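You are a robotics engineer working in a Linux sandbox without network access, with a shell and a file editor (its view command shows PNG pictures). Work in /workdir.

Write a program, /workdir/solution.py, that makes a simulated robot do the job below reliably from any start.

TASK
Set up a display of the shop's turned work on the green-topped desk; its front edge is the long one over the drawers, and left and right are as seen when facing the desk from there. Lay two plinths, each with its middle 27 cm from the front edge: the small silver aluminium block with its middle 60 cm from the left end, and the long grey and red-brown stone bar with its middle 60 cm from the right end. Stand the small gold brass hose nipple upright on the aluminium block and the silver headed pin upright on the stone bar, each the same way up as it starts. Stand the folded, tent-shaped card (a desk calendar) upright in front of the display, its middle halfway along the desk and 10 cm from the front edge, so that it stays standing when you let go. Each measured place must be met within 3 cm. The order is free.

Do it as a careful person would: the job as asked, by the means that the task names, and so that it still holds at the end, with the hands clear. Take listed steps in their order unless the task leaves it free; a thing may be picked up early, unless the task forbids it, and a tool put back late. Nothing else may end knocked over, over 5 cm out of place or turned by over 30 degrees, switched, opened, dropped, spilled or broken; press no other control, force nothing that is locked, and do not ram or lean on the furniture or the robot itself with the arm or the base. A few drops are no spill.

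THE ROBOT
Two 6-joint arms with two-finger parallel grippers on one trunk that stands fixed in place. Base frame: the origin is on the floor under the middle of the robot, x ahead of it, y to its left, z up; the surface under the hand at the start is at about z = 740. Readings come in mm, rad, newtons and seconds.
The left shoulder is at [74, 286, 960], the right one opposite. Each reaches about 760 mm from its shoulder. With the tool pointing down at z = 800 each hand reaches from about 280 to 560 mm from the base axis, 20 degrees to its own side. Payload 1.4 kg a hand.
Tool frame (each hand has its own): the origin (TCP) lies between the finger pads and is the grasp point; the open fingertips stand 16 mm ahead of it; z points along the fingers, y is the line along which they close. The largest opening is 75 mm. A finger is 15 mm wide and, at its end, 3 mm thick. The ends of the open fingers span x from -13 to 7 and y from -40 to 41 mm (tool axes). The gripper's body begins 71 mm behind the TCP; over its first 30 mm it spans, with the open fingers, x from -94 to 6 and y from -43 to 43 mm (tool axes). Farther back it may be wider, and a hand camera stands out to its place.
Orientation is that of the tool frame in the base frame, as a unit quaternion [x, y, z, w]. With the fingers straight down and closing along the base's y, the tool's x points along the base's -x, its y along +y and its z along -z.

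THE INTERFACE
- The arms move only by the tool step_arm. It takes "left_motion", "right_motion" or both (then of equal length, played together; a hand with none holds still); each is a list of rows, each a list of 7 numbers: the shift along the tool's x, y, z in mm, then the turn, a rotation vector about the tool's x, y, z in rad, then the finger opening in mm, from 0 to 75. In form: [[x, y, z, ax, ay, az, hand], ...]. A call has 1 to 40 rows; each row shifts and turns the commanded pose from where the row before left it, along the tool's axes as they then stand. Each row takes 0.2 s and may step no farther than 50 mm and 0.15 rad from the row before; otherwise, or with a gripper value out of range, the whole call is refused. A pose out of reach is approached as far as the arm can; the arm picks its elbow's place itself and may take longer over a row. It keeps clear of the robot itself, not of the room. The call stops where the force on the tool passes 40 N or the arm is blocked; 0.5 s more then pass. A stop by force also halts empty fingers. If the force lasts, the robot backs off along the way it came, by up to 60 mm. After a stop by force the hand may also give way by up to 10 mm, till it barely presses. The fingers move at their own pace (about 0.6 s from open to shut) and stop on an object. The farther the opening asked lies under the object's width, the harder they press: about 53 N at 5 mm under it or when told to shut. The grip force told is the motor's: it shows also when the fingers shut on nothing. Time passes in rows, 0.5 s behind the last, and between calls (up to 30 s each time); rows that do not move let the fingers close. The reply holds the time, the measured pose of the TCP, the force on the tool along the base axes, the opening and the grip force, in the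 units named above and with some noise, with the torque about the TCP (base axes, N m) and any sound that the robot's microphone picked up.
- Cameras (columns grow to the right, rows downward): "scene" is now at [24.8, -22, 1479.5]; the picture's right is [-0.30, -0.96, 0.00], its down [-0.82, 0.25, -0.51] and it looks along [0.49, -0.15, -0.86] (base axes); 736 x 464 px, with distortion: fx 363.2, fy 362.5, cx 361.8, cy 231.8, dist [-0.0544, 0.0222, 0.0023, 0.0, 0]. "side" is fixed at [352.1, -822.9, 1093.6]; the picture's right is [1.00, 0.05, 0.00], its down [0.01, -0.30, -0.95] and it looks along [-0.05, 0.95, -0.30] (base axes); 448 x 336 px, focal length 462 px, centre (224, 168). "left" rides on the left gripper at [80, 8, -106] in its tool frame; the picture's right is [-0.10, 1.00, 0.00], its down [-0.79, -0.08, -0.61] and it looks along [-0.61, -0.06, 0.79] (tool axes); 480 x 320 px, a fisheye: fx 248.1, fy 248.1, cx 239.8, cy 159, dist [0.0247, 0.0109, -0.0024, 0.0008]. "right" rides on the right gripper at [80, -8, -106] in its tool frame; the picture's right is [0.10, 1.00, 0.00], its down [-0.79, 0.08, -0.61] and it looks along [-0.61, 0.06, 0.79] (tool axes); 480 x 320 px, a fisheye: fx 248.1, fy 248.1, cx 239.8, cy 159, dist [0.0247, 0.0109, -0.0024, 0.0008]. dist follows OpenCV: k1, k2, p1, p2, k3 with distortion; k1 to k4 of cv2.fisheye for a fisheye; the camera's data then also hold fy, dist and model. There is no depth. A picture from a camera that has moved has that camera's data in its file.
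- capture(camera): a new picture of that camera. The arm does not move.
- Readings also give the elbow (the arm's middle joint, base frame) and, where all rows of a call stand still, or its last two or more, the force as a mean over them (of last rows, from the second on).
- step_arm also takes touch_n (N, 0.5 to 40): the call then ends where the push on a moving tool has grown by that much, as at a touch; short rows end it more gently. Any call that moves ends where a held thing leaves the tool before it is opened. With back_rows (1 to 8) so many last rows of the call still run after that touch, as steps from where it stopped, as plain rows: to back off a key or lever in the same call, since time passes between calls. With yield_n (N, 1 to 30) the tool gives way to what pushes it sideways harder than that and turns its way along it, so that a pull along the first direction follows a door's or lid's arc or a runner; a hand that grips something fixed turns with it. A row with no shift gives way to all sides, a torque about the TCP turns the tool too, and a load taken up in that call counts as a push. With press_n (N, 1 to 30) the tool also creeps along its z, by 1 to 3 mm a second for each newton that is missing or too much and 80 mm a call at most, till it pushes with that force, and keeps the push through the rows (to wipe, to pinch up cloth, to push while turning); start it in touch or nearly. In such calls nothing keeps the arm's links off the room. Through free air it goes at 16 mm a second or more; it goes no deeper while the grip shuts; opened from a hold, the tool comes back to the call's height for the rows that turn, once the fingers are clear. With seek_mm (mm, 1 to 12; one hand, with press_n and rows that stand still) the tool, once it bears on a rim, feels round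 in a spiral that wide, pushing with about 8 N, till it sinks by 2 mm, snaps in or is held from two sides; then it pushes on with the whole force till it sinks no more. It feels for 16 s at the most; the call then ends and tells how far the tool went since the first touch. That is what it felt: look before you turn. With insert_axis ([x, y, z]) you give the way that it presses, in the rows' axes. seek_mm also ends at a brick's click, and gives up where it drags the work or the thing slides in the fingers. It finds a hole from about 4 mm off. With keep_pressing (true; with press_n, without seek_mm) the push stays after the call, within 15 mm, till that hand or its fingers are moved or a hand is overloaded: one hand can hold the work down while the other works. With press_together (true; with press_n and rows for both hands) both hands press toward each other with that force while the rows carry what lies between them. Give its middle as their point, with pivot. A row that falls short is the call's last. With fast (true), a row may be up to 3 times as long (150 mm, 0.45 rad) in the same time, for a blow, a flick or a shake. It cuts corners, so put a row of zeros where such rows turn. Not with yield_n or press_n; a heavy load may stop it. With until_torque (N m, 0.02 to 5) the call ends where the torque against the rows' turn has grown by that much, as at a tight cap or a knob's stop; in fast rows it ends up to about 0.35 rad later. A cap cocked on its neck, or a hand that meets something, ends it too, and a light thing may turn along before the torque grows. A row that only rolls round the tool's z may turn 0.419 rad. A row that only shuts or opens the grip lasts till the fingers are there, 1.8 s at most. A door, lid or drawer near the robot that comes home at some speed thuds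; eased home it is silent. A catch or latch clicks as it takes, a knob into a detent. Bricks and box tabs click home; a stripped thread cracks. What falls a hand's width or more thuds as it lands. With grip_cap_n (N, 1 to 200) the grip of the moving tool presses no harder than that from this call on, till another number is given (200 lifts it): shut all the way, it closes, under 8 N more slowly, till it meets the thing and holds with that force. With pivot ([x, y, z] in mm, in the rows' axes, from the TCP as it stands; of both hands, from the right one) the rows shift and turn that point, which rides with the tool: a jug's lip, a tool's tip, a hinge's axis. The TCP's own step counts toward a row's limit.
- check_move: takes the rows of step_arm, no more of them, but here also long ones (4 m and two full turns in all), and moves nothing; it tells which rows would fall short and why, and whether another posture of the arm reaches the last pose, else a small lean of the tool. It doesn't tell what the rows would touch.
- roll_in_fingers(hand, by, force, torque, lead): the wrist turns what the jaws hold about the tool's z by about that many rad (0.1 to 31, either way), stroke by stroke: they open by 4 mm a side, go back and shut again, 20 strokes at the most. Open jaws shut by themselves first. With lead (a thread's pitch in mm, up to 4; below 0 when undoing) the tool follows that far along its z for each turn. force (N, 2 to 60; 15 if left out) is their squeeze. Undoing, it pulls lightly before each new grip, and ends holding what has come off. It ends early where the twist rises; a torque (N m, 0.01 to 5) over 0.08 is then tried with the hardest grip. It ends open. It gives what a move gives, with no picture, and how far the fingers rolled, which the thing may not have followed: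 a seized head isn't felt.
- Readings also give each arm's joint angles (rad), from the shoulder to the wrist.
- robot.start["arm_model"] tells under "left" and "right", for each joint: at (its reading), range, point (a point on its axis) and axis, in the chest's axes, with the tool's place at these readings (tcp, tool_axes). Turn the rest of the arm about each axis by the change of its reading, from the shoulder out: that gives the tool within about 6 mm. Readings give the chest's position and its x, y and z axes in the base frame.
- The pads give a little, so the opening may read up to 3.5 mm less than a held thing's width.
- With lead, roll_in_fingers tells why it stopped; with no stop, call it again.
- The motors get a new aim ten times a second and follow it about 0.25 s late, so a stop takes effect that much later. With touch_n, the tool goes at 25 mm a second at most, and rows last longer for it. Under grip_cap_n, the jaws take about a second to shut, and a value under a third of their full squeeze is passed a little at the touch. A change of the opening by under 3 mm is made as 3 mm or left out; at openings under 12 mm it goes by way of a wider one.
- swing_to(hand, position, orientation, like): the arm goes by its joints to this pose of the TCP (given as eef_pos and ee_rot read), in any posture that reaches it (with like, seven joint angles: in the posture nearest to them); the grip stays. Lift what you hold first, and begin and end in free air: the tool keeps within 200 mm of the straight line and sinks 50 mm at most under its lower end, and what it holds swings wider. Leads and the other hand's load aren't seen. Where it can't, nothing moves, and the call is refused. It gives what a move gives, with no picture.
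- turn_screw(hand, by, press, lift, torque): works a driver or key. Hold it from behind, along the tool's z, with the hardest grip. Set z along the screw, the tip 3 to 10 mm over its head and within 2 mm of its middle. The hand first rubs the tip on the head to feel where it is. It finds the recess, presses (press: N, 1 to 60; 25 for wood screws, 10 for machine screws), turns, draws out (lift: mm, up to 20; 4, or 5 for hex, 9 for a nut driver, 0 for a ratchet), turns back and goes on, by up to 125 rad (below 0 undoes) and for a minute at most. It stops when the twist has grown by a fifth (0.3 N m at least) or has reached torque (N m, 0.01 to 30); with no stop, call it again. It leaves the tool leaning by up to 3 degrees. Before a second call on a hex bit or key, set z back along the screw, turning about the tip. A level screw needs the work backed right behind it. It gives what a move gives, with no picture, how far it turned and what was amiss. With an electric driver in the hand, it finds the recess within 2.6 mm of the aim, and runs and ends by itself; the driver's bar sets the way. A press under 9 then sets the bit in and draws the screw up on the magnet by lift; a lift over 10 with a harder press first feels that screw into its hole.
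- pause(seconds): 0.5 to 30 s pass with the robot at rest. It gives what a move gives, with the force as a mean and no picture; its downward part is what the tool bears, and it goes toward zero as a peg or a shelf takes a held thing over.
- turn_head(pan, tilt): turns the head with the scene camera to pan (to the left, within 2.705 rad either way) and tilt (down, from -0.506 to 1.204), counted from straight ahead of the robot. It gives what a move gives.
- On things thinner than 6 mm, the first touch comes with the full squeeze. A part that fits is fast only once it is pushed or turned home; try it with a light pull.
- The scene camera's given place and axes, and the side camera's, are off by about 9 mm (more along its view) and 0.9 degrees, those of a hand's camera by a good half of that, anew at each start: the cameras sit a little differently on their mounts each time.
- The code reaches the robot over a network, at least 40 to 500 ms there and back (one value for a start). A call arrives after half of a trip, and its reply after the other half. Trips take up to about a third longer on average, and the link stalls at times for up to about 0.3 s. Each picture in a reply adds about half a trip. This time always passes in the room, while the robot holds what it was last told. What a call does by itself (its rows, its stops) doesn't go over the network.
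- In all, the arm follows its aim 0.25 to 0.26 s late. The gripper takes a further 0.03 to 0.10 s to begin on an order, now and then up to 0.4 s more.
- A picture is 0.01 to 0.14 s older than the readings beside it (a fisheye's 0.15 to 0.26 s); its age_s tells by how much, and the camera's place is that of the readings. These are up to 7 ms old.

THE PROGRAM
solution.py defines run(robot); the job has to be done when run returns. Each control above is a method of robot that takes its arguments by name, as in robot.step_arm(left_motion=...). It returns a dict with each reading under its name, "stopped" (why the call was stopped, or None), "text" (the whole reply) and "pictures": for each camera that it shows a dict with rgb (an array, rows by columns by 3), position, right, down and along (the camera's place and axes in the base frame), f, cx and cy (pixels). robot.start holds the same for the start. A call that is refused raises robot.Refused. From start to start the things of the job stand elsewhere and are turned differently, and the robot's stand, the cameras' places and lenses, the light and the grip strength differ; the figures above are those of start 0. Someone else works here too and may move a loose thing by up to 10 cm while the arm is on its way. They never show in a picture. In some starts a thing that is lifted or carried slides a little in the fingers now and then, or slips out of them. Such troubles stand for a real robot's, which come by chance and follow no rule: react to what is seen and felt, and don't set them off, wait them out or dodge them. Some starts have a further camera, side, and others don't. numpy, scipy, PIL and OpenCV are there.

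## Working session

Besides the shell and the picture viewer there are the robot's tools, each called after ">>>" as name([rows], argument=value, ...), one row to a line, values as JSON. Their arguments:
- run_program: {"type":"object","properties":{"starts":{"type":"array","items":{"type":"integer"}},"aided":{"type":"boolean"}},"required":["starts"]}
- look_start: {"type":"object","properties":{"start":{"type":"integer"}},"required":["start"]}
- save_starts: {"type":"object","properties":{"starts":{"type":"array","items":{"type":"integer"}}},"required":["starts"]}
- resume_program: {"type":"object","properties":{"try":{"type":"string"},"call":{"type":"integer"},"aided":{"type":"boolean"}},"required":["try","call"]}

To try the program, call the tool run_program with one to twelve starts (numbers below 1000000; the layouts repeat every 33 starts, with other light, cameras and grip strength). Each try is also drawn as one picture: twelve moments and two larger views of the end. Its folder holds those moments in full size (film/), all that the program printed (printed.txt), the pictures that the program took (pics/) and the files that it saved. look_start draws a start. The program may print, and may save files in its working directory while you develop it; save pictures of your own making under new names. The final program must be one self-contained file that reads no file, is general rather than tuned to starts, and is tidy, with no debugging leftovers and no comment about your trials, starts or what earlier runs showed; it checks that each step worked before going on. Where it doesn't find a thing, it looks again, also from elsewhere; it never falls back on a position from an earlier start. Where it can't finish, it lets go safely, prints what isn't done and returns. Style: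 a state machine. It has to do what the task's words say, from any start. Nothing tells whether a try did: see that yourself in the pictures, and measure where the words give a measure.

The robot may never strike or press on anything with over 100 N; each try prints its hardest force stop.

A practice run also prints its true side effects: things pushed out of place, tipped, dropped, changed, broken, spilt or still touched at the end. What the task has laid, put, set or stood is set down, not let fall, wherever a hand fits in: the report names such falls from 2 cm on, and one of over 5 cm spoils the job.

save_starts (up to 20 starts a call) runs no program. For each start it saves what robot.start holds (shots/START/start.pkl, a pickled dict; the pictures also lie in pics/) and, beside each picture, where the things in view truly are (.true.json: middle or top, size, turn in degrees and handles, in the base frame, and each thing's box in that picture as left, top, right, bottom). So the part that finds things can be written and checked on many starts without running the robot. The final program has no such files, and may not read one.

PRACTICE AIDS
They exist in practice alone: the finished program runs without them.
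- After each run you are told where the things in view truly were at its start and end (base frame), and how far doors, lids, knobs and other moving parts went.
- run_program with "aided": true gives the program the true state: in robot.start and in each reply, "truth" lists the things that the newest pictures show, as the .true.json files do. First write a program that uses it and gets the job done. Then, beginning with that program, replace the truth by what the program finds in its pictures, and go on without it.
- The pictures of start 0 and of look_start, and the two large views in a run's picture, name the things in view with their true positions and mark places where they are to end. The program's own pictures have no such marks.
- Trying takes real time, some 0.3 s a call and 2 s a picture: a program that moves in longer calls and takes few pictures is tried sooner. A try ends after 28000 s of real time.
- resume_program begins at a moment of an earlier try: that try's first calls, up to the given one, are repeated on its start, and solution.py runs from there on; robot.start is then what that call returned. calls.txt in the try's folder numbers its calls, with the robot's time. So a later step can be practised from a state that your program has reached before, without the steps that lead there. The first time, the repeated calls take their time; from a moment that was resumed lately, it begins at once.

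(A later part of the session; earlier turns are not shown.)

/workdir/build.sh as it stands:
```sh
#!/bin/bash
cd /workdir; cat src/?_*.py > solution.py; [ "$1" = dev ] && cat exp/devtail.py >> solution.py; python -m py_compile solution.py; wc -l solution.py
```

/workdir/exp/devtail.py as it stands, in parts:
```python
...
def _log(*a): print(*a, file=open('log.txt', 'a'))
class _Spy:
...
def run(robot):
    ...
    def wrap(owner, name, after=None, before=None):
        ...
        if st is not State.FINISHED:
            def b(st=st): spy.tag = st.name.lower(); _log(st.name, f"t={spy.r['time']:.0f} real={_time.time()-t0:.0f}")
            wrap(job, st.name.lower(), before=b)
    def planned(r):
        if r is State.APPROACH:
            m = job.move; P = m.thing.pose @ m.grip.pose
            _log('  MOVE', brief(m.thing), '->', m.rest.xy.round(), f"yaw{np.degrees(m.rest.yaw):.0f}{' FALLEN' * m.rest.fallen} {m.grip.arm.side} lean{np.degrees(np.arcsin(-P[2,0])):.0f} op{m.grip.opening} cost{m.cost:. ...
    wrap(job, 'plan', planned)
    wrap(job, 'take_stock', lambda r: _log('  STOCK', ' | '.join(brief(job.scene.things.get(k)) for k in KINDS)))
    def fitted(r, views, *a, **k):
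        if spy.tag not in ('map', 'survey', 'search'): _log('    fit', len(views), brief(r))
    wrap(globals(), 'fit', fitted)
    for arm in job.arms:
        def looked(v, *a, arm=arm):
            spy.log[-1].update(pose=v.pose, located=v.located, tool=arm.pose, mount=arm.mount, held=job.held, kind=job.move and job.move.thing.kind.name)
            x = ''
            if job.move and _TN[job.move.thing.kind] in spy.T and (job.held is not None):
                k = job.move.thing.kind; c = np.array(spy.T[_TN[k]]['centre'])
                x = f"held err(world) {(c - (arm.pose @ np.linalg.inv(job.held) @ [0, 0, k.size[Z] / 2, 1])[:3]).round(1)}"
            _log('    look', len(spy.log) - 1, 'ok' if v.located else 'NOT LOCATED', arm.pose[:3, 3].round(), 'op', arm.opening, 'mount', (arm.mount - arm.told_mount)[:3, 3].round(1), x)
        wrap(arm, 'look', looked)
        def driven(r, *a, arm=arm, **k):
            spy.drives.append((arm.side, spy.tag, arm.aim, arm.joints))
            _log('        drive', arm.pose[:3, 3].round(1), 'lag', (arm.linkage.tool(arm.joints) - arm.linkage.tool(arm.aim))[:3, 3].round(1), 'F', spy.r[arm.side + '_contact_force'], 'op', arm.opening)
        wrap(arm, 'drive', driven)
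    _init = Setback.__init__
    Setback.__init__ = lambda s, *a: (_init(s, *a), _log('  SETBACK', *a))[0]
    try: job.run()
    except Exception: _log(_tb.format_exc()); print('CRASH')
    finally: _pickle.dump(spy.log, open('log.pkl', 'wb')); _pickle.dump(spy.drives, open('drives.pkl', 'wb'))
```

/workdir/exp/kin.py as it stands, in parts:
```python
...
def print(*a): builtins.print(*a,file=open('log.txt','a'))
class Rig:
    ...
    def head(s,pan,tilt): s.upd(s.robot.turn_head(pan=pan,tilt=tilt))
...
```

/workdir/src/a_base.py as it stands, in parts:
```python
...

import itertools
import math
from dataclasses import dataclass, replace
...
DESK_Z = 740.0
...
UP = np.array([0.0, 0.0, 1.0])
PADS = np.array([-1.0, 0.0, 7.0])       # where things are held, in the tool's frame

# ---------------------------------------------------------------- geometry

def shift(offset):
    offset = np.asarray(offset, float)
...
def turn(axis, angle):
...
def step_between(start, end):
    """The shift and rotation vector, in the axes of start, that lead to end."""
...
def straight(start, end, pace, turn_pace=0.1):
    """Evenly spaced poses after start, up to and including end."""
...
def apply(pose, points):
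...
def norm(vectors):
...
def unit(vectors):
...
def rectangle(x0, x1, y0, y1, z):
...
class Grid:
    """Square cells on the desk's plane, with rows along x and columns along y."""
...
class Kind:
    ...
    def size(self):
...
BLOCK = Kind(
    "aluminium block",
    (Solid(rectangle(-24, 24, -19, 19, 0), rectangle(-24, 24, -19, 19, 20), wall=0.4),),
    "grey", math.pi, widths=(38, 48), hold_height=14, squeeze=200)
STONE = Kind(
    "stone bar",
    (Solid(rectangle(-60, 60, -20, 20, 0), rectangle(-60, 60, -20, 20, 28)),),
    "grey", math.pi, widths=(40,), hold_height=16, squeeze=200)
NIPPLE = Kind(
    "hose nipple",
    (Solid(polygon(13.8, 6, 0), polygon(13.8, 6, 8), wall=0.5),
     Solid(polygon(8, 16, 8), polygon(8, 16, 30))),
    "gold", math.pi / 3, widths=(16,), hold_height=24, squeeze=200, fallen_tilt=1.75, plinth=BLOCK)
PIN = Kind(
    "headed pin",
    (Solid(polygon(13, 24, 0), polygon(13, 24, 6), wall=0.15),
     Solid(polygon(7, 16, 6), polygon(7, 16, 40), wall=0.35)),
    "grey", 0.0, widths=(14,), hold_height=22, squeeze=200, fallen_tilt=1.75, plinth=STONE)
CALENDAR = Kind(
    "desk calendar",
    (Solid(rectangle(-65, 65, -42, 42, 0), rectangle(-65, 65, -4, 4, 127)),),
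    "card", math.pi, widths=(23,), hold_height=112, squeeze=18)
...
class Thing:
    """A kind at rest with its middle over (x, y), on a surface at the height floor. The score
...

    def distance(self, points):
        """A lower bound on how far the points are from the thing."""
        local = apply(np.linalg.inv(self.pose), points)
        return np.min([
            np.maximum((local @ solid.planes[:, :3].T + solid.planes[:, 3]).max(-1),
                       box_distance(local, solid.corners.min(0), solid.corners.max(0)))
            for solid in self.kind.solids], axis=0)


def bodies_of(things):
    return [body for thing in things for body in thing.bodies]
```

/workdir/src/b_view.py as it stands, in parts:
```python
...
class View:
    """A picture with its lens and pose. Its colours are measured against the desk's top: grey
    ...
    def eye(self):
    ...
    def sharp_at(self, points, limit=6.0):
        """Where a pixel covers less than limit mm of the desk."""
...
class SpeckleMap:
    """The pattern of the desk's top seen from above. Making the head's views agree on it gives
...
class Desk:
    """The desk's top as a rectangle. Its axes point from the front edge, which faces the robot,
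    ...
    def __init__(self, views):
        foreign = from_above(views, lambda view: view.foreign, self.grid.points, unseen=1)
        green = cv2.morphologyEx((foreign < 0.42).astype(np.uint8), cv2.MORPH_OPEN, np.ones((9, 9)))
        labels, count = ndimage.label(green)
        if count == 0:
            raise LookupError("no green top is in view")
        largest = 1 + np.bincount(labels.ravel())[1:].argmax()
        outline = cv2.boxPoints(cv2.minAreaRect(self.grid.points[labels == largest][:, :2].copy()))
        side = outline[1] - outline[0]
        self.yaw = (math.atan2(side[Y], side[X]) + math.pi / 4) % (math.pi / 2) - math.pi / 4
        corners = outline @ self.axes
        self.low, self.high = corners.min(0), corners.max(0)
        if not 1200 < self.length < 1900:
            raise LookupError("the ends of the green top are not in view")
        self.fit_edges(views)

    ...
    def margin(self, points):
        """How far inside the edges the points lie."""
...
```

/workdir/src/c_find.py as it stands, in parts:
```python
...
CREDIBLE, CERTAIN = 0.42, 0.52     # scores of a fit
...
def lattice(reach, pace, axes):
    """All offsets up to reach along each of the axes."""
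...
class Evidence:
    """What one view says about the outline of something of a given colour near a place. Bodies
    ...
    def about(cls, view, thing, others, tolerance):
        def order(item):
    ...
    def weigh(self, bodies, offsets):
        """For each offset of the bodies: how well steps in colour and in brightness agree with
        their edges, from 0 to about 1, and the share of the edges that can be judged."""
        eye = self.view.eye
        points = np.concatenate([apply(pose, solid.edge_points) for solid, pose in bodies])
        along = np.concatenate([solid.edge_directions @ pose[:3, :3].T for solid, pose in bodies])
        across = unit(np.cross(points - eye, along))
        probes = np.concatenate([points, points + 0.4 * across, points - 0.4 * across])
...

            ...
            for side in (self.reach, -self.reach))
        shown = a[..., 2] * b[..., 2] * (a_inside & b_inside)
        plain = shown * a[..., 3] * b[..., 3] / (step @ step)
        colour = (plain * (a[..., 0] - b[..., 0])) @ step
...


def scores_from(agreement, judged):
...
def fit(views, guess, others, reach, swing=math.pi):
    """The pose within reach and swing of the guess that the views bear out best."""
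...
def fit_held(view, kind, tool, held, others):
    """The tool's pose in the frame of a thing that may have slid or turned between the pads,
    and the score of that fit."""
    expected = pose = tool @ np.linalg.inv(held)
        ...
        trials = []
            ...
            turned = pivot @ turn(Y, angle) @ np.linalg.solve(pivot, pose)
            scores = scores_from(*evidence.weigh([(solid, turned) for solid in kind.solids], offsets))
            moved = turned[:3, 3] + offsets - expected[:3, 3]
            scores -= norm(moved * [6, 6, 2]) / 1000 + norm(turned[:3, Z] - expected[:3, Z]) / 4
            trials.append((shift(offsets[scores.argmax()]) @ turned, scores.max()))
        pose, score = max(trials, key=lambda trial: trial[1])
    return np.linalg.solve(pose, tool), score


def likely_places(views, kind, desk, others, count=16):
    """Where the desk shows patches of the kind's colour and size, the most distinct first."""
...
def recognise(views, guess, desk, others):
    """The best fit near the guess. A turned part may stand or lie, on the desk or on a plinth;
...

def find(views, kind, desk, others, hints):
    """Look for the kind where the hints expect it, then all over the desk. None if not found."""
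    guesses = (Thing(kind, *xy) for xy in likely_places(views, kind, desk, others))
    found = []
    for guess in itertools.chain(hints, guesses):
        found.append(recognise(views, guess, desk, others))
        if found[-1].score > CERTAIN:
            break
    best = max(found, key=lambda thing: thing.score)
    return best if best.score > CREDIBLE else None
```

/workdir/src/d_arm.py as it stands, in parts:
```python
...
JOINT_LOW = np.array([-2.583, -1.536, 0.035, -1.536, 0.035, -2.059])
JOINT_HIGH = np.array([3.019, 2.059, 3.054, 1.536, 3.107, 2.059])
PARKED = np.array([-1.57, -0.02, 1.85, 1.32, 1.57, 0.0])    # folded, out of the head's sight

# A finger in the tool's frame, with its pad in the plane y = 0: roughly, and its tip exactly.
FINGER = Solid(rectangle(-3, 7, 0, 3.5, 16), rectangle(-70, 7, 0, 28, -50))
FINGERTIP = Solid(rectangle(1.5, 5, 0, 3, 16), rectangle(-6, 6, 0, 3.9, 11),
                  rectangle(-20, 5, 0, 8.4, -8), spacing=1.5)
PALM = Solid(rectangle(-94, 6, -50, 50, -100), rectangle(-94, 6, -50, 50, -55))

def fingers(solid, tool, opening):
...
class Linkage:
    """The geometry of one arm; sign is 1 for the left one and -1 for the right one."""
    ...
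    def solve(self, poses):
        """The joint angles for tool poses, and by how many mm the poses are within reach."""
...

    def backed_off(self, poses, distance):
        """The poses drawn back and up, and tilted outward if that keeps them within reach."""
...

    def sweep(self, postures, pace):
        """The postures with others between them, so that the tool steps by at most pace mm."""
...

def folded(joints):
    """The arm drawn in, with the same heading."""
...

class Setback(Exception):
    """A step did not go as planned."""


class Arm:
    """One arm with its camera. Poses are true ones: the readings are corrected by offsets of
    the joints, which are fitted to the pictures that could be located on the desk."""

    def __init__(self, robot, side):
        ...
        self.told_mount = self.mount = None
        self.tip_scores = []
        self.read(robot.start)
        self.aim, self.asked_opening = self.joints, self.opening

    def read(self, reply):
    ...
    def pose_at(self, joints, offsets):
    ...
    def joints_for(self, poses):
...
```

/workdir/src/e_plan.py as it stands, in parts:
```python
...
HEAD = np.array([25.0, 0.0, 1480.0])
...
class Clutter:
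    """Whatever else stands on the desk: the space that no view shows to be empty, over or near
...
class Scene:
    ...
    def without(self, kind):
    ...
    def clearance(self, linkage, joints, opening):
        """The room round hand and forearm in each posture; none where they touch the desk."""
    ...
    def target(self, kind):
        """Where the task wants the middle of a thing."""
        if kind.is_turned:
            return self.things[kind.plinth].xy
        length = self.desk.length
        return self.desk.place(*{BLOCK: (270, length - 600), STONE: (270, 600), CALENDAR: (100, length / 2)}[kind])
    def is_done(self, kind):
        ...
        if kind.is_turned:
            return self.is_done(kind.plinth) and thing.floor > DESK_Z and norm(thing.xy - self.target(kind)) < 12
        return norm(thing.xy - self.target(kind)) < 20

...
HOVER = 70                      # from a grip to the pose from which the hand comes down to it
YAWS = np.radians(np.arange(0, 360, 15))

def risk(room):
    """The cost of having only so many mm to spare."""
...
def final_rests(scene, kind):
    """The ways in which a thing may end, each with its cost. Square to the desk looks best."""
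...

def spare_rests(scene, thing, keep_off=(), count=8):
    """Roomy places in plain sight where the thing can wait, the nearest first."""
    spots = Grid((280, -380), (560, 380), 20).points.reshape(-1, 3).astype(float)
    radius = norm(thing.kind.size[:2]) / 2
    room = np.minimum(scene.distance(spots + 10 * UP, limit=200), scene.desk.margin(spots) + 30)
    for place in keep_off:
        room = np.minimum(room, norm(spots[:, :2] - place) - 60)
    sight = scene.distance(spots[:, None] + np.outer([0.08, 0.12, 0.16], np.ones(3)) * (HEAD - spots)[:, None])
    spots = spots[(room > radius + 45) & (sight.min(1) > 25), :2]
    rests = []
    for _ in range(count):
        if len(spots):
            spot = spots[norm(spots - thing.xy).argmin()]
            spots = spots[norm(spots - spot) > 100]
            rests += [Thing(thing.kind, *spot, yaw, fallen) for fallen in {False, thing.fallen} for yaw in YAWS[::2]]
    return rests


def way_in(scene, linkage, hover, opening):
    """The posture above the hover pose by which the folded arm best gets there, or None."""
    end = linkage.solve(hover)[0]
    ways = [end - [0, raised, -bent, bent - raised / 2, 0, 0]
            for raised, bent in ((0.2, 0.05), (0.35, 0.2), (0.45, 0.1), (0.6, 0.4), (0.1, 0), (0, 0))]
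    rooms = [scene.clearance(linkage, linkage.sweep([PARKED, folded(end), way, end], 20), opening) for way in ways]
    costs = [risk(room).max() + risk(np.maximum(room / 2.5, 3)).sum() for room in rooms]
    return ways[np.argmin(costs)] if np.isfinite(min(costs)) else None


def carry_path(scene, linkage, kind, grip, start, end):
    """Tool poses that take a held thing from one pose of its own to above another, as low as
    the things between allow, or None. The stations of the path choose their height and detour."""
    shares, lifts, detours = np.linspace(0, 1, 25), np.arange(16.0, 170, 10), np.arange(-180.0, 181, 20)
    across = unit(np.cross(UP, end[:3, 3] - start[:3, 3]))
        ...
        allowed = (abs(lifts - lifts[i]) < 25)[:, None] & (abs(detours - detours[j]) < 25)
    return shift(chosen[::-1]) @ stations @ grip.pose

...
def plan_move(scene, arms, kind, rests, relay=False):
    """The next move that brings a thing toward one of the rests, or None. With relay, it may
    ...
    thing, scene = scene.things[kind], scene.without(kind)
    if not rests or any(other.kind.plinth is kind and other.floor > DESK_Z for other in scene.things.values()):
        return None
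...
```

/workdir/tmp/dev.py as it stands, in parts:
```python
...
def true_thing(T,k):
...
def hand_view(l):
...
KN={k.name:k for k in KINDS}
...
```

```bash
cd /workdir; python - <<'E'
s=open('/workdir/src/a_base.py').read()
s=s.replace("rectangle(-65, 65, -42, 42, 0), rectangle(-65, 65, -4, 4, 127)","rectangle(-65, 65, -43, 43, 0), rectangle(-65, 65, -5, 5, 129)")
s=s.replace('''

# ---------------------------------------------------------------- geometry''','''

class Setback(Exception):
    """A step did not go as planned."""


# ---------------------------------------------------------------- geometry''')
open('/workdir/src/a_base.py','w').write(s)
s=open('/workdir/src/b_view.py').read()
s=s.replace("LookupError","Setback")
open('/workdir/src/b_view.py','w').write(s)

s=open('/workdir/src/c_find.py').read()
s=s.replace("scores = scores_from(*evidence.weigh([(solid, turned) for solid in kind.solids], offsets))","scores = evidence.weigh([(solid, turned) for solid in kind.solids], offsets)[0]")
s=s.replace("            scores -= norm(moved * [6, 6, 2]) / 1000 + norm(turned[:3, Z] - expected[:3, Z]) / 4\n","            scores -= norm(moved * [5, 5, 1.5]) / 1000 + np.maximum(moved[:, Z] - 2, 0) / 50\n            scores -= norm(turned[:3, Z] - expected[:3, Z]) / 4\n")
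s=s.replace('''    """The tool's pose in the frame of a thing that may have slid or turned between the pads,
    and the score of that fit."""''','''    """The pose of a held thing, which may have slid down or turned between the pads."""''')
s=s.replace('''        pose, score = max(trials, key=lambda trial: trial[1])
    return np.linalg.solve(pose, tool), score''','''        pose = max(trials, key=lambda trial: trial[1])[0]
    return pose''')
a=s.index('def find(')
s=s[:a]+'''def find(views, kind, desk, others, hints):
    """Look for the kind where the hints expect it, then all over the desk. None if not found."""
    guesses = (Thing(kind, *xy) for xy in likely_places(views, kind, desk, others))
    found = []
    for guess in itertools.chain(hints, guesses):
        found.append(recognise(views, guess, desk, others))
        if found[-1].score > CERTAIN:
            break
    best = max(found, key=lambda thing: thing.score)
    return best if best.score > CREDIBLE else None


def is_gone(view, thing, others):
    """Whether the view shows the thing's place well, and the thing is not there."""
    evidence = Evidence.about(view, thing, others, 1.0)
    agreement, judged = evidence.weigh(thing.bodies, lattice(8, 2, np.eye(3)[:2]))
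    return view.sharp_at(thing.pose[:3, 3], 2.5) and judged.mean() > 0.75 and (agreement / judged).max() < 0.3


'''
s=s.replace("(a_inside & b_inside)\n","(a_inside & b_inside) + 1e-6\n")
open('/workdir/src/c_find.py','w').write(s)

s=open('/workdir/src/d_arm.py').read()
s=s.replace('''class Setback(Exception):
    """A step did not go as planned."""


''','')
s=s.replace("rectangle(-94, 6, -50, 50, -100), rectangle(-94, 6, -50, 50, -55)","rectangle(-94, 6, -65, 65, -100), rectangle(-94, 6, -65, 65, -55)")
s=s.replace("\n# A finger in","DRAG = np.array([0.004, 0.013, 0.005, 0.006, 0.005, 0.005])  # by which friction holds joints back\n\n# A finger in")
a=s.index('    def backed_off'); b=s.index('    def sweep')
s=s[:a]+'''    def reachable(self, poses):
        """The poses, tilted outward where that is needed to reach them."""
        for _ in range(2):
            joints, slack = self.solve(poses)
            pivot = shift(poses[..., :3, 3]) @ turn(Z, -self.sign * joints[..., 0])
            poses = pivot @ turn(Y, np.clip((slack - 10) / 200, -0.2, 0)) @ np.linalg.solve(pivot, poses)
        return poses

    def backed_off(self, poses, distance):
        return self.reachable(shift(distance * unit(UP - poses[..., :3, Z])) @ poses)

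'''+s[b:]
a=s.index('    def drive'); b=s.index('    def look')
s=s[:a]+'''    def command(self, aims, **options):
        """Aim the joints at each of these postures in turn."""
        aims = np.clip(aims, JOINT_LOW + 0.01, JOINT_HIGH - 0.01)
        poses = self.linkage.tool(self.linkage.sweep([self.aim, *aims], 48))
        rows = [[*step_between(a, b).tolist(), float(self.asked_opening)] for a, b in zip(poses, poses[1:])]
        for first in range(0, len(rows), 40):
            self.read(self.robot.step_arm(**{f"{self.side}_motion": rows[first:first + 40]}, **options))
        self.aim = aims[-1]

    def drive(self, postures, pace=40, free=True):
        """Go through the postures by at most pace mm in a row. Each joint is aimed ahead by as
        much as friction holds it back, which is learnt from the moves through free air."""
        path = self.linkage.sweep([self.joints, *postures], pace)
        leads = [np.clip(self.aim - self.joints, *self.drag)]
        for step in np.diff(path, axis=0):
            leads.append(np.clip(leads[-1] + 5 * step, *self.drag))
        self.command((path + leads)[1:])
        sliding = free & (leads[-1] == self.drag) & (np.abs(self.joints - path[0]) > 0.01)
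        usual = np.array([-DRAG, DRAG])
        lag = np.clip(self.aim - self.joints, usual - DRAG, usual + DRAG)
        self.drag = self.drag + 0.4 * sliding * (lag - self.drag)

    def go_to(self, pose, pace=15, free=True):
        self.drive(self.joints_for(straight(self.pose, pose, pace)), free=free)

    def settle(self, pose, tolerance):
        """Bring the pads to their place in the pose, sparing the shoulder, which sticks most."""
        ease = np.array([1, 0.15, 1, 1.3, 0.7, 0.1])
        for _ in range(3):
            pads = self.pose_at(self.joints + 1e-3 * np.eye(7, 6) * ease, self.offsets)[:, :3] @ [*PADS, 1]
            error = pose[:3] @ [*PADS, 1] - pads[6]
            if norm(error) < tolerance:
                return
            step = np.linalg.lstsq((pads[:6] - pads[6]).T, error, rcond=None)[0] * 1e-3 * ease
            self.drive([self.joints + step if np.abs(step).max() < 0.04 else self.joints_for(pose)])

    def lower(self, gap):
        """Sink, by the expected gap and on, until something bears the load."""
        for depth in (max(gap, 0) + 10, 15, 15, 15):
            pose = shift(-depth * UP) @ self.pose
            self.go_to(pose, pace=5, free=False)
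            if self.pose[Z, 3] - pose[Z, 3] > 5:
                return
        raise Setback("nothing bears the load")

    def set_fingers(self, opening, squeeze=200):
        """Open or shut the fingers, with the arm relaxed where it is."""
        relaxed = [self.joints + self.drag.mean(0)]
        if opening > self.asked_opening:
            self.command(relaxed)
        self.asked_opening = opening
        self.command(3 * relaxed, grip_cap_n=squeeze)

    def park(self, via=()):
        self.drive([*via, folded([self.joints, *via][-1]), PARKED])
        pose = self.linkage.tool(PARKED)
        self.read(self.robot.swing_to(
            hand=self.side, position=pose[:3, 3].tolist(), like=np.insert(PARKED, 2, 0).tolist(),
            orientation=Rotation.from_matrix(pose[:3, :3]).as_quat().tolist()))
        self.aim = PARKED

'''+s[b:]
s=s.replace("        self.tip_scores = []\n","        self.tip_scores = []\n        self.drag = np.array([-DRAG, DRAG])\n")
open('/workdir/src/d_arm.py','w').write(s)

s=open('/workdir/src/e_plan.py').read()
a=s.index('def way_in'); b=s.index('def carry_path')
s=s[:a]+'''def way_in(scene, linkage, hover, opening):
    """The pose above the hover pose by which the folded arm best gets there, or None."""
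    inward = unit((linkage.base - hover[:3, 3]) * [1, 1, 0])
    ways = []
    for rise, back in itertools.product((max(940 - hover[Z, 3], 30), 30), (0, 60, 130)):
        above = linkage.reachable(shift(rise * UP + back * inward) @ hover)
        descent = linkage.solve(np.array([above, *straight(above, hover, 20)]))[0]
        room = scene.clearance(linkage, linkage.sweep([PARKED, folded(descent[0]), *descent], 25), opening)
        ways.append((risk(room).max() + risk(np.maximum(room / 2.5, 3)).sum() + (back - 3 * rise) / 100, above))
    cost, above = min(ways, key=lambda way: way[0])
    return above if np.isfinite(cost) else None


'''+s[b:]
s=s.replace('''    """Tool poses that take a held thing from one pose of its own to above another, as low as
    the things between allow, or None. The stations of the path choose their height and detour."""''','''    """Poses of a held thing from above its start to above its end, as low as the things
    between allow, or None. Each station of the path gets its best height and detour."""''')
s=s.replace("return shift(chosen[::-1]) @ stations @ grip.pose","return shift(chosen[::-1]) @ stations")
s=s.replace("any(other.kind.plinth is kind and other.floor > DESK_Z for other in scene.things.values())","any(other.rests_on(thing) for other in scene.things.values())")
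s=s.replace("self.target(kind)) < 20","self.target(kind)) < 22")
s+='''def plan_progress(scene, arms, kind, relay):
    """The next move toward the thing's place in the display, or None. A toppled part is stood
    up even if its plinth is not ready."""
    thing = scene.things[kind]
    if not kind.is_turned or scene.is_done(kind.plinth):
        return plan_move(scene, arms, kind, final_rests(scene, kind), relay)
    if thing.fallen:
        rests = [(rest, 0) for rest in spare_rests(scene.without(kind), thing) if not rest.fallen]
        return plan_move(scene, arms, kind, rests, relay)
    return None


def plan_room(scene, arms, kind):
    """A move that takes another thing away from this one or from its place, or None."""
    ends = np.array([[*xy, DESK_Z + 10] for xy in (scene.things[kind].xy, scene.target(kind))])
    for other in sorted(scene.others(kind), key=lambda other: other.distance(ends).min()):
        if other.distance(ends).min() < CROWDED:
            rests = [(rest, 3 * rest.fallen) for rest in spare_rests(scene.without(other.kind), other, ends)]
            move = plan_move(scene, arms, other.kind, rests)
            if move:
                return move
    return None


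'''
a=s.index('def spare_rests'); b=s.index('def way_in')
s=s[:a]+'''def spare_rests(scene, thing, keep_off=(), count=8):
    """Roomy places in the head's sight, clear of the display, where the thing can wait."""
    spots = Grid((260, -400), (580, 400), 20).points.reshape(-1, 3).astype(float)
    room = np.minimum(scene.distance(spots + 10 * UP, limit=200), scene.desk.margin(spots) + 10)
    for kind in (BLOCK, STONE):
        room = np.minimum(room, norm(spots[:, :2] - scene.target(kind)) - kind.size[X] / 2)
    for place in keep_off:
        room = np.minimum(room, norm(spots - place) - CROWDED + 40)
    sight = scene.distance(spots + np.linspace(0.04, 0.2, 5)[:, None, None] * (HEAD - spots)).min(0)
    spots = spots[(room > norm(thing.kind.size[:2]) / 2 + 45) & (sight > 20), :2]
    rests = []
    for _ in range(count):
        if len(spots):
            spot = spots[norm(spots - thing.xy).argmin()]
            spots = spots[norm(spots - spot) > 100]
            rests += [Thing(thing.kind, *spot, yaw, fallen) for fallen in {False, thing.fallen} for yaw in YAWS[::2]]
    return rests


'''+s[b:]
s=s.replace("YAWS = np","CROWDED = 130                   # within which a thing may be in the way of the hand\nYAWS = np")
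s=s.replace('''            return self.things[kind.plinth].xy
''','''            return self.things[kind.plinth].xy if self.is_done(kind.plinth) else self.target(kind.plinth)
''')
s=s.replace('''            return self.is_done(kind.plinth) and thing.floor > DESK_Z and norm(thing.xy - self.target(kind)) < 12
''','''            return self.is_done(kind.plinth) and thing.rests_on(self.things[kind.plinth], margin=9)
''')
open('/workdir/src/e_plan.py','w').write(s)
s=open('/workdir/src/a_base.py').read()
s=s.replace('''    def distance(self, points):
        """A lower''','''    def rests_on(self, other, margin=0):
        """Whether it is up on the other thing, with its middle that far inside the edges."""
        inside = np.array([[self.x, self.y, (other.floor + other.top) / 2]])
        return self.floor > other.floor and other.distance(inside)[0] < -margin

    def distance(self, points):
        """A lower''')
open('/workdir/src/a_base.py','w').write(s)
E
cat > src/f_job.py <<'E'
# ---------------------------------------------------------------- the job

class State(Enum):
    MAP = auto()
    SURVEY = auto()
    SEARCH = auto()
    PLAN = auto()
    APPROACH = auto()
    GRASP = auto()
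    CARRY = auto()
    SET_DOWN = auto()
    WITHDRAW = auto()
    RECOVER = auto()
    FINISHED = auto()


HEAD_POSES = ((0.6, 0.9), (-0.6, 0.9), (0.0, 0.72), (0.0, 1.05))    # pan, tilt
MOST_MOVES = 24
MOST_SETBACKS = 16


class Job:
    """The state machine. Each state is a method that returns the next state; a step that fails
    its check raises a Setback, which leads to RECOVER."""

    def __init__(self, robot):
        self.robot = robot
        self.arms = [Arm(robot, side) for side in ("left", "right")]
        self.arm = self.arms[0]
        self.speckles = self.desk = self.scene = self.move = None
        self.head_views, self.last_hand_view, self.searched = [], None, False
        self.hints = {}         # where each kind was last seen or left
        self.held = None        # the tool's pose in the frame of the thing that it holds
        self.order = list(KINDS)
        self.moves = self.setbacks = 0

    def run(self):
        state = State.MAP
        while state is not State.FINISHED:
            try:
                state = getattr(self, state.name.lower())()
            except (Setback, self.robot.Refused) as setback:
                print(f"{state.name}: {setback}")
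                self.setbacks += 1
                state = State.RECOVER if self.setbacks < MOST_SETBACKS + 3 else State.FINISHED
        undone = [kind.name for kind in KINDS if not (self.scene and self.scene.is_done(kind))]
        print("Not seen in its place: " + ", ".join(undone) if undone else "The display is set up.")

    # ---- states

    def map(self):
        """Fold the arms out of sight, then map and measure the desk."""
        for self.arm in self.arms:
            self.arm.park()
        views = self.look_round(HEAD_POSES)
        self.speckles = SpeckleMap(views)
        self.desk = Desk(views)
        return State.SURVEY

    def survey(self):
        """Find every thing with the head camera, the large ones first. The one handled last is
        judged together with the hand's parting view of it."""
        self.head_views, things = self.look_round(HEAD_POSES[2:]), {}
        for view in self.head_views:
            view.pose = view.told @ self.speckles.mount
        for kind in (CALENDAR, STONE, BLOCK, NIPPLE, PIN):
            others, hints = list(things.values()), [self.hints[kind]] if kind in self.hints else []
            thing = None
            if self.last_hand_view and kind is self.move.thing.kind:
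                thing = recognise([self.head_views[-1], self.last_hand_view], hints[0], self.desk, others)
            if not thing or thing.score < CERTAIN:
                thing = find(self.head_views, kind, self.desk, others, hints)
            if thing:
                things[kind] = self.hints[kind] = thing
        self.scene = Scene(self.desk, Clutter(self.head_views, self.desk, things.values()), things)
        self.last_hand_view, self.move, self.searched = None, None, False
        return State.PLAN if len(things) == len(KINDS) else State.SEARCH

    def search(self):
        """Look down from the hands, for hidden things and for a better idea of the free space."""
        views, things = [], dict(self.scene.things)
        for self.arm in self.arms:
            self.arm.asked_opening = 75
            for posture in lookouts(self.scene, self.arm.linkage):
                self.arm.drive([folded(self.arm.joints), folded(posture), posture])
                views.append(self.arm.look(self.speckles))
            self.arm.park()
        views = [view for view in views if view.located]
        for kind in (kind for kind in KINDS if kind not in things):
            found = [find([view], kind, self.desk, list(things.values()), []) for view in views]
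            if any(found):
                things[kind] = self.hints[kind] = max(filter(None, found), key=lambda thing: thing.score)
        self.scene = Scene(self.desk, Clutter(self.head_views + views, self.desk, things.values()), things)
        self.searched = True
        return State.PLAN

    def plan(self):
        """Choose the next move, unless all is done or nothing more can be done."""
        due = [kind for kind in self.order if kind in self.scene.things and not self.scene.is_done(kind)]
        if not due or self.moves >= MOST_MOVES or self.setbacks >= MOST_SETBACKS:
            return State.FINISHED
        self.move = self.best_move(due)
        if self.move is None:
            return State.FINISHED if self.searched else State.SEARCH
        self.arm, self.moves = self.move.grip.arm, self.moves + 1
        return State.APPROACH

    def approach(self):
        """Bring the open fingers round the thing in stages, with a look after each."""
        arm, thing, grip = self.arm, self.move.thing, self.move.grip
        hover = arm.linkage.backed_off(thing.pose @ grip.pose, HOVER)
        above = arm.joints_for(way_in(self.scene, arm.linkage, hover, grip.opening))
        arm.asked_opening = grip.opening
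        arm.drive([folded(above), above])
        views = [self.head_views[-1], self.look(self.scene)]

        arm.go_to(hover, pace=25)
        views.append(self.look(self.scene))
        thing = self.see_again(thing, views)
        arm.go_to(thing.pose @ grip.pose, pace=12)
        views.append(arm.look(self.speckles))
        thing = self.see_again(thing, views)
        arm.settle(thing.pose @ grip.pose, 2)
        if norm(step_between(arm.pose, thing.pose @ grip.pose)[:3]) > 7:
            raise Setback(f"the fingers did not get round the {thing.kind.name}")
        self.move = replace(self.move, thing=thing)
        return State.GRASP

    def grasp(self):
        """Shut the fingers; their gap must be the thing's width."""
        self.arm.set_fingers(0, self.move.thing.kind.squeeze)
        self.check_width()
        self.held = self.move.grip.pose
        return State.CARRY

    def carry(self):
        """Take the thing low over the desk to above its place, and watch it on the way."""
        arm, thing, rest = self.arm, self.move.thing, self.move.rest
        scene = self.scene.without(thing.kind)
        path = carry_path(scene, arm.linkage, thing.kind, self.move.grip, thing.pose, rest.pose)
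        if path is None:
            raise Setback(f"there is no free way for the {thing.kind.name}")
        legs = np.digitize(norm(path[:, :2, 3] - rest.pose[:2, 3]), (50, 200))
        legs[0] = 3
        for leg in np.split(path, np.flatnonzero(np.diff(legs)) + 1):
            arm.drive(arm.joints_for(leg @ self.held), pace=16)
            arm.settle(leg[-1] @ self.held, 5)
            self.check_width()
            self.check_seat(self.look(scene))
        return State.SET_DOWN

    def set_down(self):
        """Lower the thing until it stands, then let go."""
        arm, pose = self.arm, self.move.rest.pose @ self.held
        gap = min(arm.pose[Z, 3] - pose[Z, 3], 20)
        if gap == 20:
            arm.go_to(shift(gap * UP) @ pose)
        arm.settle(shift(gap * UP) @ pose, 3)
        arm.lower(gap)
        if abs(arm.pose[Z, 3] - pose[Z, 3]) > 12:
            self.check_seat(arm.look(self.speckles))
            raise Setback(f"the {self.move.rest.kind.name} came to rest at the wrong height")
        self.let_go(self.move.rest)
        return State.WITHDRAW

    def withdraw(self):
        """Back away, take a parting look and fold the arm."""
        arm = self.arm
        if arm.pose[Z, 3] < 920:
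            arm.go_to(arm.linkage.backed_off(arm.pose, HOVER))
        if arm.asked_opening == 0:
            arm.set_fingers(40)
        view = arm.look(self.speckles)
        self.last_hand_view = view if view.located and self.move else None
        above = way_in(replace(self.scene, things=self.hints), arm.linkage, arm.pose, arm.opening)
        arm.park([arm.joints_for(arm.linkage.backed_off(arm.pose, 60) if above is None else above)])
        return State.SURVEY

    def recover(self):
        """Put down whatever is still in the fingers, on the nearest free spot of the desk."""
        if self.scene is None:
            return State.MAP
        arm, held, self.held = self.arm, self.held, None
        if held is not None:
            kind, pose = self.move.thing.kind, arm.pose @ np.linalg.inv(held)
            if arm.opening > 5:
                corners = apply(pose, kind.corners)
                arm.go_to(shift(way_aside(self.scene.without(kind), corners)) @ arm.pose, pace=10)
                arm.lower(corners[:, Z].min() - DESK_Z)
            self.hints[kind] = dropped(kind, arm.pose @ np.linalg.inv(held))
        if arm.asked_opening == 0 and arm.opening > 5:
            arm.set_fingers(min(max(self.move.grip.opening, arm.opening + 10), 75))
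        return State.WITHDRAW

    # ---- what the states share

    def look_round(self, head_poses):
        """Views from the head. After a setback it looks from a little elsewhere."""
        views = []
        for pan, tilt in head_poses:
            self.robot.turn_head(pan=pan + 0.08 * math.sin(2 * self.setbacks), tilt=tilt)
            views.append(View(self.robot.capture(camera="scene")["pictures"]["scene"]))
        return views

    def best_move(self, due):
        """An easy move if there is one, else a harder one or a relay, else one that makes room."""
        for relay, limit in ((False, 7), (True, np.inf if self.searched else 14)):
            moves = [plan_progress(self.scene, self.arms, kind, relay) for kind in due]
            moves = [move for move in moves if move and move.cost < limit]
            if moves:
                return min(moves, key=lambda move: move.cost + self.order.index(move.thing.kind) ** 2 / 4)
        for kind in due:
            move = self.searched and plan_room(self.scene, self.arms, kind)
            if move:
                self.order.sort(key=lambda other: (other is move.thing.kind) - (other is kind))
                return move
        return None

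    def look(self, scene):
        """A view from the hand, in which no thing of the scene may have left its place."""
        view = self.arm.look(self.speckles)
        behind_load = copy.copy(view)
        if self.held is not None:
            pose = self.arm.pose @ np.linalg.inv(self.held)
            behind_load.screens = view.screens + [(solid, pose) for solid in self.move.thing.kind.solids]
        for kind, thing in scene.things.items():
            if view.located and is_gone(behind_load, thing, scene.others(kind)):
                raise Setback(f"the {kind.name} is not where it was")
        return view

    def see_again(self, thing, views):
        """The thing as the newest views place it. The very newest must still show it there."""
        others = self.scene.others(thing.kind)
        seen = fit(views[-1:], thing, others, 16, swing=0.3)
        if seen.score < 0.35 or norm(seen.xy - thing.xy) > 12:
            raise Setback(f"the {thing.kind.name} is not where it was")
        return fit([view for view in views if view.located][-3:], seen, others, 8, swing=0.15)

    def check_width(self):
        if not -5 < self.arm.opening - self.move.grip.width < 5:
            raise Setback(f"the fingers are {self.arm.opening:.0f} mm apart on the {self.move.thing.kind.name}")

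    def check_seat(self, view):
        """The held thing must not have slid or turned much in the fingers."""
        kind, tool = self.move.thing.kind, view.pose @ np.linalg.inv(self.arm.mount)
        pose = fit_held(view, kind, tool, self.held, self.scene.others(kind))
        step = step_between(pose @ self.held, tool)
        if norm(step[:3]) > 8 or norm(step[3:]) > 0.2:
            self.held = np.linalg.solve(pose, tool)
            raise Setback(f"the {kind.name} has slid in the fingers")

    def let_go(self, rest):
        self.arm.set_fingers(self.move.grip.opening)
        self.hints[rest.kind], self.held = rest, None


def run(robot):
    Job(robot).run()
E
python - <<'E'
s=open('/workdir/src/e_plan.py').read()
s=s.replace('''def carry_path''','''def way_aside(scene, corners):
    """The least shift that brings a held thing with these corners over free desk."""
    shifts = lattice(100, 10, np.eye(3)[:2])
    feet = (corners * [1, 1, 0] + (DESK_Z + 5) * UP) + shifts[:, None]
    room = np.minimum(scene.distance(feet), scene.desk.margin(feet)).min(1)
    return shifts[(norm(shifts) + 5 * np.maximum(18 - room, 0)).argmin()]


def lookouts(scene, linkage):
    """Postures high over the desk, with a free way from the folded arm, to look down from."""
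    for heading, roll in itertools.product((-0.15, 0.3, 0.75), (-1.5, 1.5)):
        for reach in ((0.75, 0.85, 1.4), (0.4, 1.3, 1.4), (0.15, 1.6, 1.4)):
            posture = np.array([heading, *reach, math.pi / 2, roll])
            if scene.clearance(linkage, linkage.sweep([folded(posture), posture], 25), 75).min() > 35:
                yield posture
                break


def carry_path''',1)
open('/workdir/src/e_plan.py','w').write(s)
s=open('/workdir/src/a_base.py').read()
s=s.replace("import itertools\n","import copy\nimport itertools\n")
s=s.replace('''def bodies_of''','''def dropped(kind, pose):
    """The thing as it would come to rest on the desk from that pose."""
    middle = pose[:3, 3] + pose[:3, Z] * kind.size[Z] / 2
    fallen = kind.is_turned and pose[Z, Z] < 0.75
    along = pose[:3, Z if fallen else X]
    return Thing(kind, middle[X], middle[Y], math.atan2(along[Y], along[X]), bool(fallen))


def bodies_of''')
open('/workdir/src/a_base.py','w').write(s)
s=open('/workdir/exp/devtail.py').read()
s=s.replace("    wrap(job, 'take_stock', lambda","    for n in ('survey', 'search'): wrap(job, n, lambda").replace("wrap(arm, 'drive', driven)","wrap(arm, 'command', driven)\n        wrap(arm, 'drive', lambda r, P, *a, arm=arm, **k: _log('        drive miss', (arm.linkage.tool(arm.joints) - arm.linkage.tool(np.array(P[-1])))[:3, 3].round(1)))")
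s=s.replace("    wrap(globals(), 'fit', fitted)\n","""    wrap(globals(), 'fit', fitted)
    def seat(P, view, kind, tool, held, others):
        st = step_between(P @ held, tool); _log('    seat', st[:3].round(1), np.degrees(st[4]).round())
    wrap(globals(), 'fit_held', seat)
""")
open('/workdir/exp/devtail.py','w').write(s)
E
./build.sh dev; cat > tmp/t.py <<'E'
from dev import *
L=pickle.load(open('runs/007_start9/log.pkl','rb'))
out=[]
for i,l in enumerate(L):
    if 'pose' not in l: continue
    v,tool=hand_view(l); k=KN[l['kind']]; T={o:true_thing(l['T'],o) for o in KINDS}
    if l['held'] is not None:
        P=fit_held(v,k,tool,l['held'],[T[o] for o in KINDS if o is not k]); st=step_between(P@l['held'],tool); print(i,st[:3].round(),np.degrees(st[4]).round(),end='; ')
        v.screens+=[(s,tool@np.linalg.inv(l['held'])) for s in k.solids]; del T[k]
    for o,t in T.items():
        oth=[x for x in T.values() if x is not t]
        a,j=Evidence.about(v,t,oth,1.).weigh(t.bodies,lattice(8,2,np.eye(3)[:2]))
        if v.sharp_at(t.pose[:3,3],2.5) and j.mean()>.75: out.append((round(float((a/j).max()),2),i,o.name))
print(len(out),sorted(out)[:10])
K=Linkage(1)
for r in ((0.75, 0.85, 1.4), (0.4, 1.3, 1.4), (0.15, 1.6, 1.4)): print(K.tool(np.array([0,*r,1.57,1.5]))[:3,2:].T)
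E
python tmp/t.py
```

```text
1622 solution.py
8 [ 1.  0. -2.] -0.0; 9 [ 2.  0. -3.] 2.0; 10 [-0. -0. -0.] -0.0; 11 [ 0.  0. -0.] -0.0; 21 [ 2. -0. -3.] 0.0; 22 [ 2.  0. -3.] 0.0; 23 [ 2.  0. -3.] 0.0; 24 [ 2.  0. -3.] 0.0; 52 [-1. -0. -1.] 0.0; 53 [ 0.  0. -2.] 0.0; 54 [-1. -0. -1.] 0.0; 55 [-4.  0.  2.] -0.0; 65 [ -5.  -0. -23.] -0.0; 66 [ -6.  -0. -21.] 3.0; 67 [ -5.   0. -22.] -0.0; 68 [ -3.   0. -21.] 0.0; 78 [-8. -0. -0.] 4.0; 79 [-8.  0. -1.] 4.0; 80 [-8. -0. -1.] 4.0; 81 [-8. -0. -1.] 4.0; 54 [(0.49, 19, 'stone bar'), (0.49, 34, 'stone bar'), (0.5, 61, 'stone bar'), (0.55, 25, 'stone bar'), (0.55, 66, 'stone bar'), (0.56, 12, 'aluminium block'), (0.56, 43, 'stone bar'), (0.58, 5, 'aluminium block'), (0.59, 6, 'aluminium block'), (0.6, 18, 'stone bar')]
[[  0.14  -0.    -0.99]
 [537.43 255.98 967.69]]
[[  0.04  -0.    -1.  ]
 [440.38 255.98 990.91]]
[[ -0.01  -0.    -1.  ]
 [366.09 255.98 996.17]]
```

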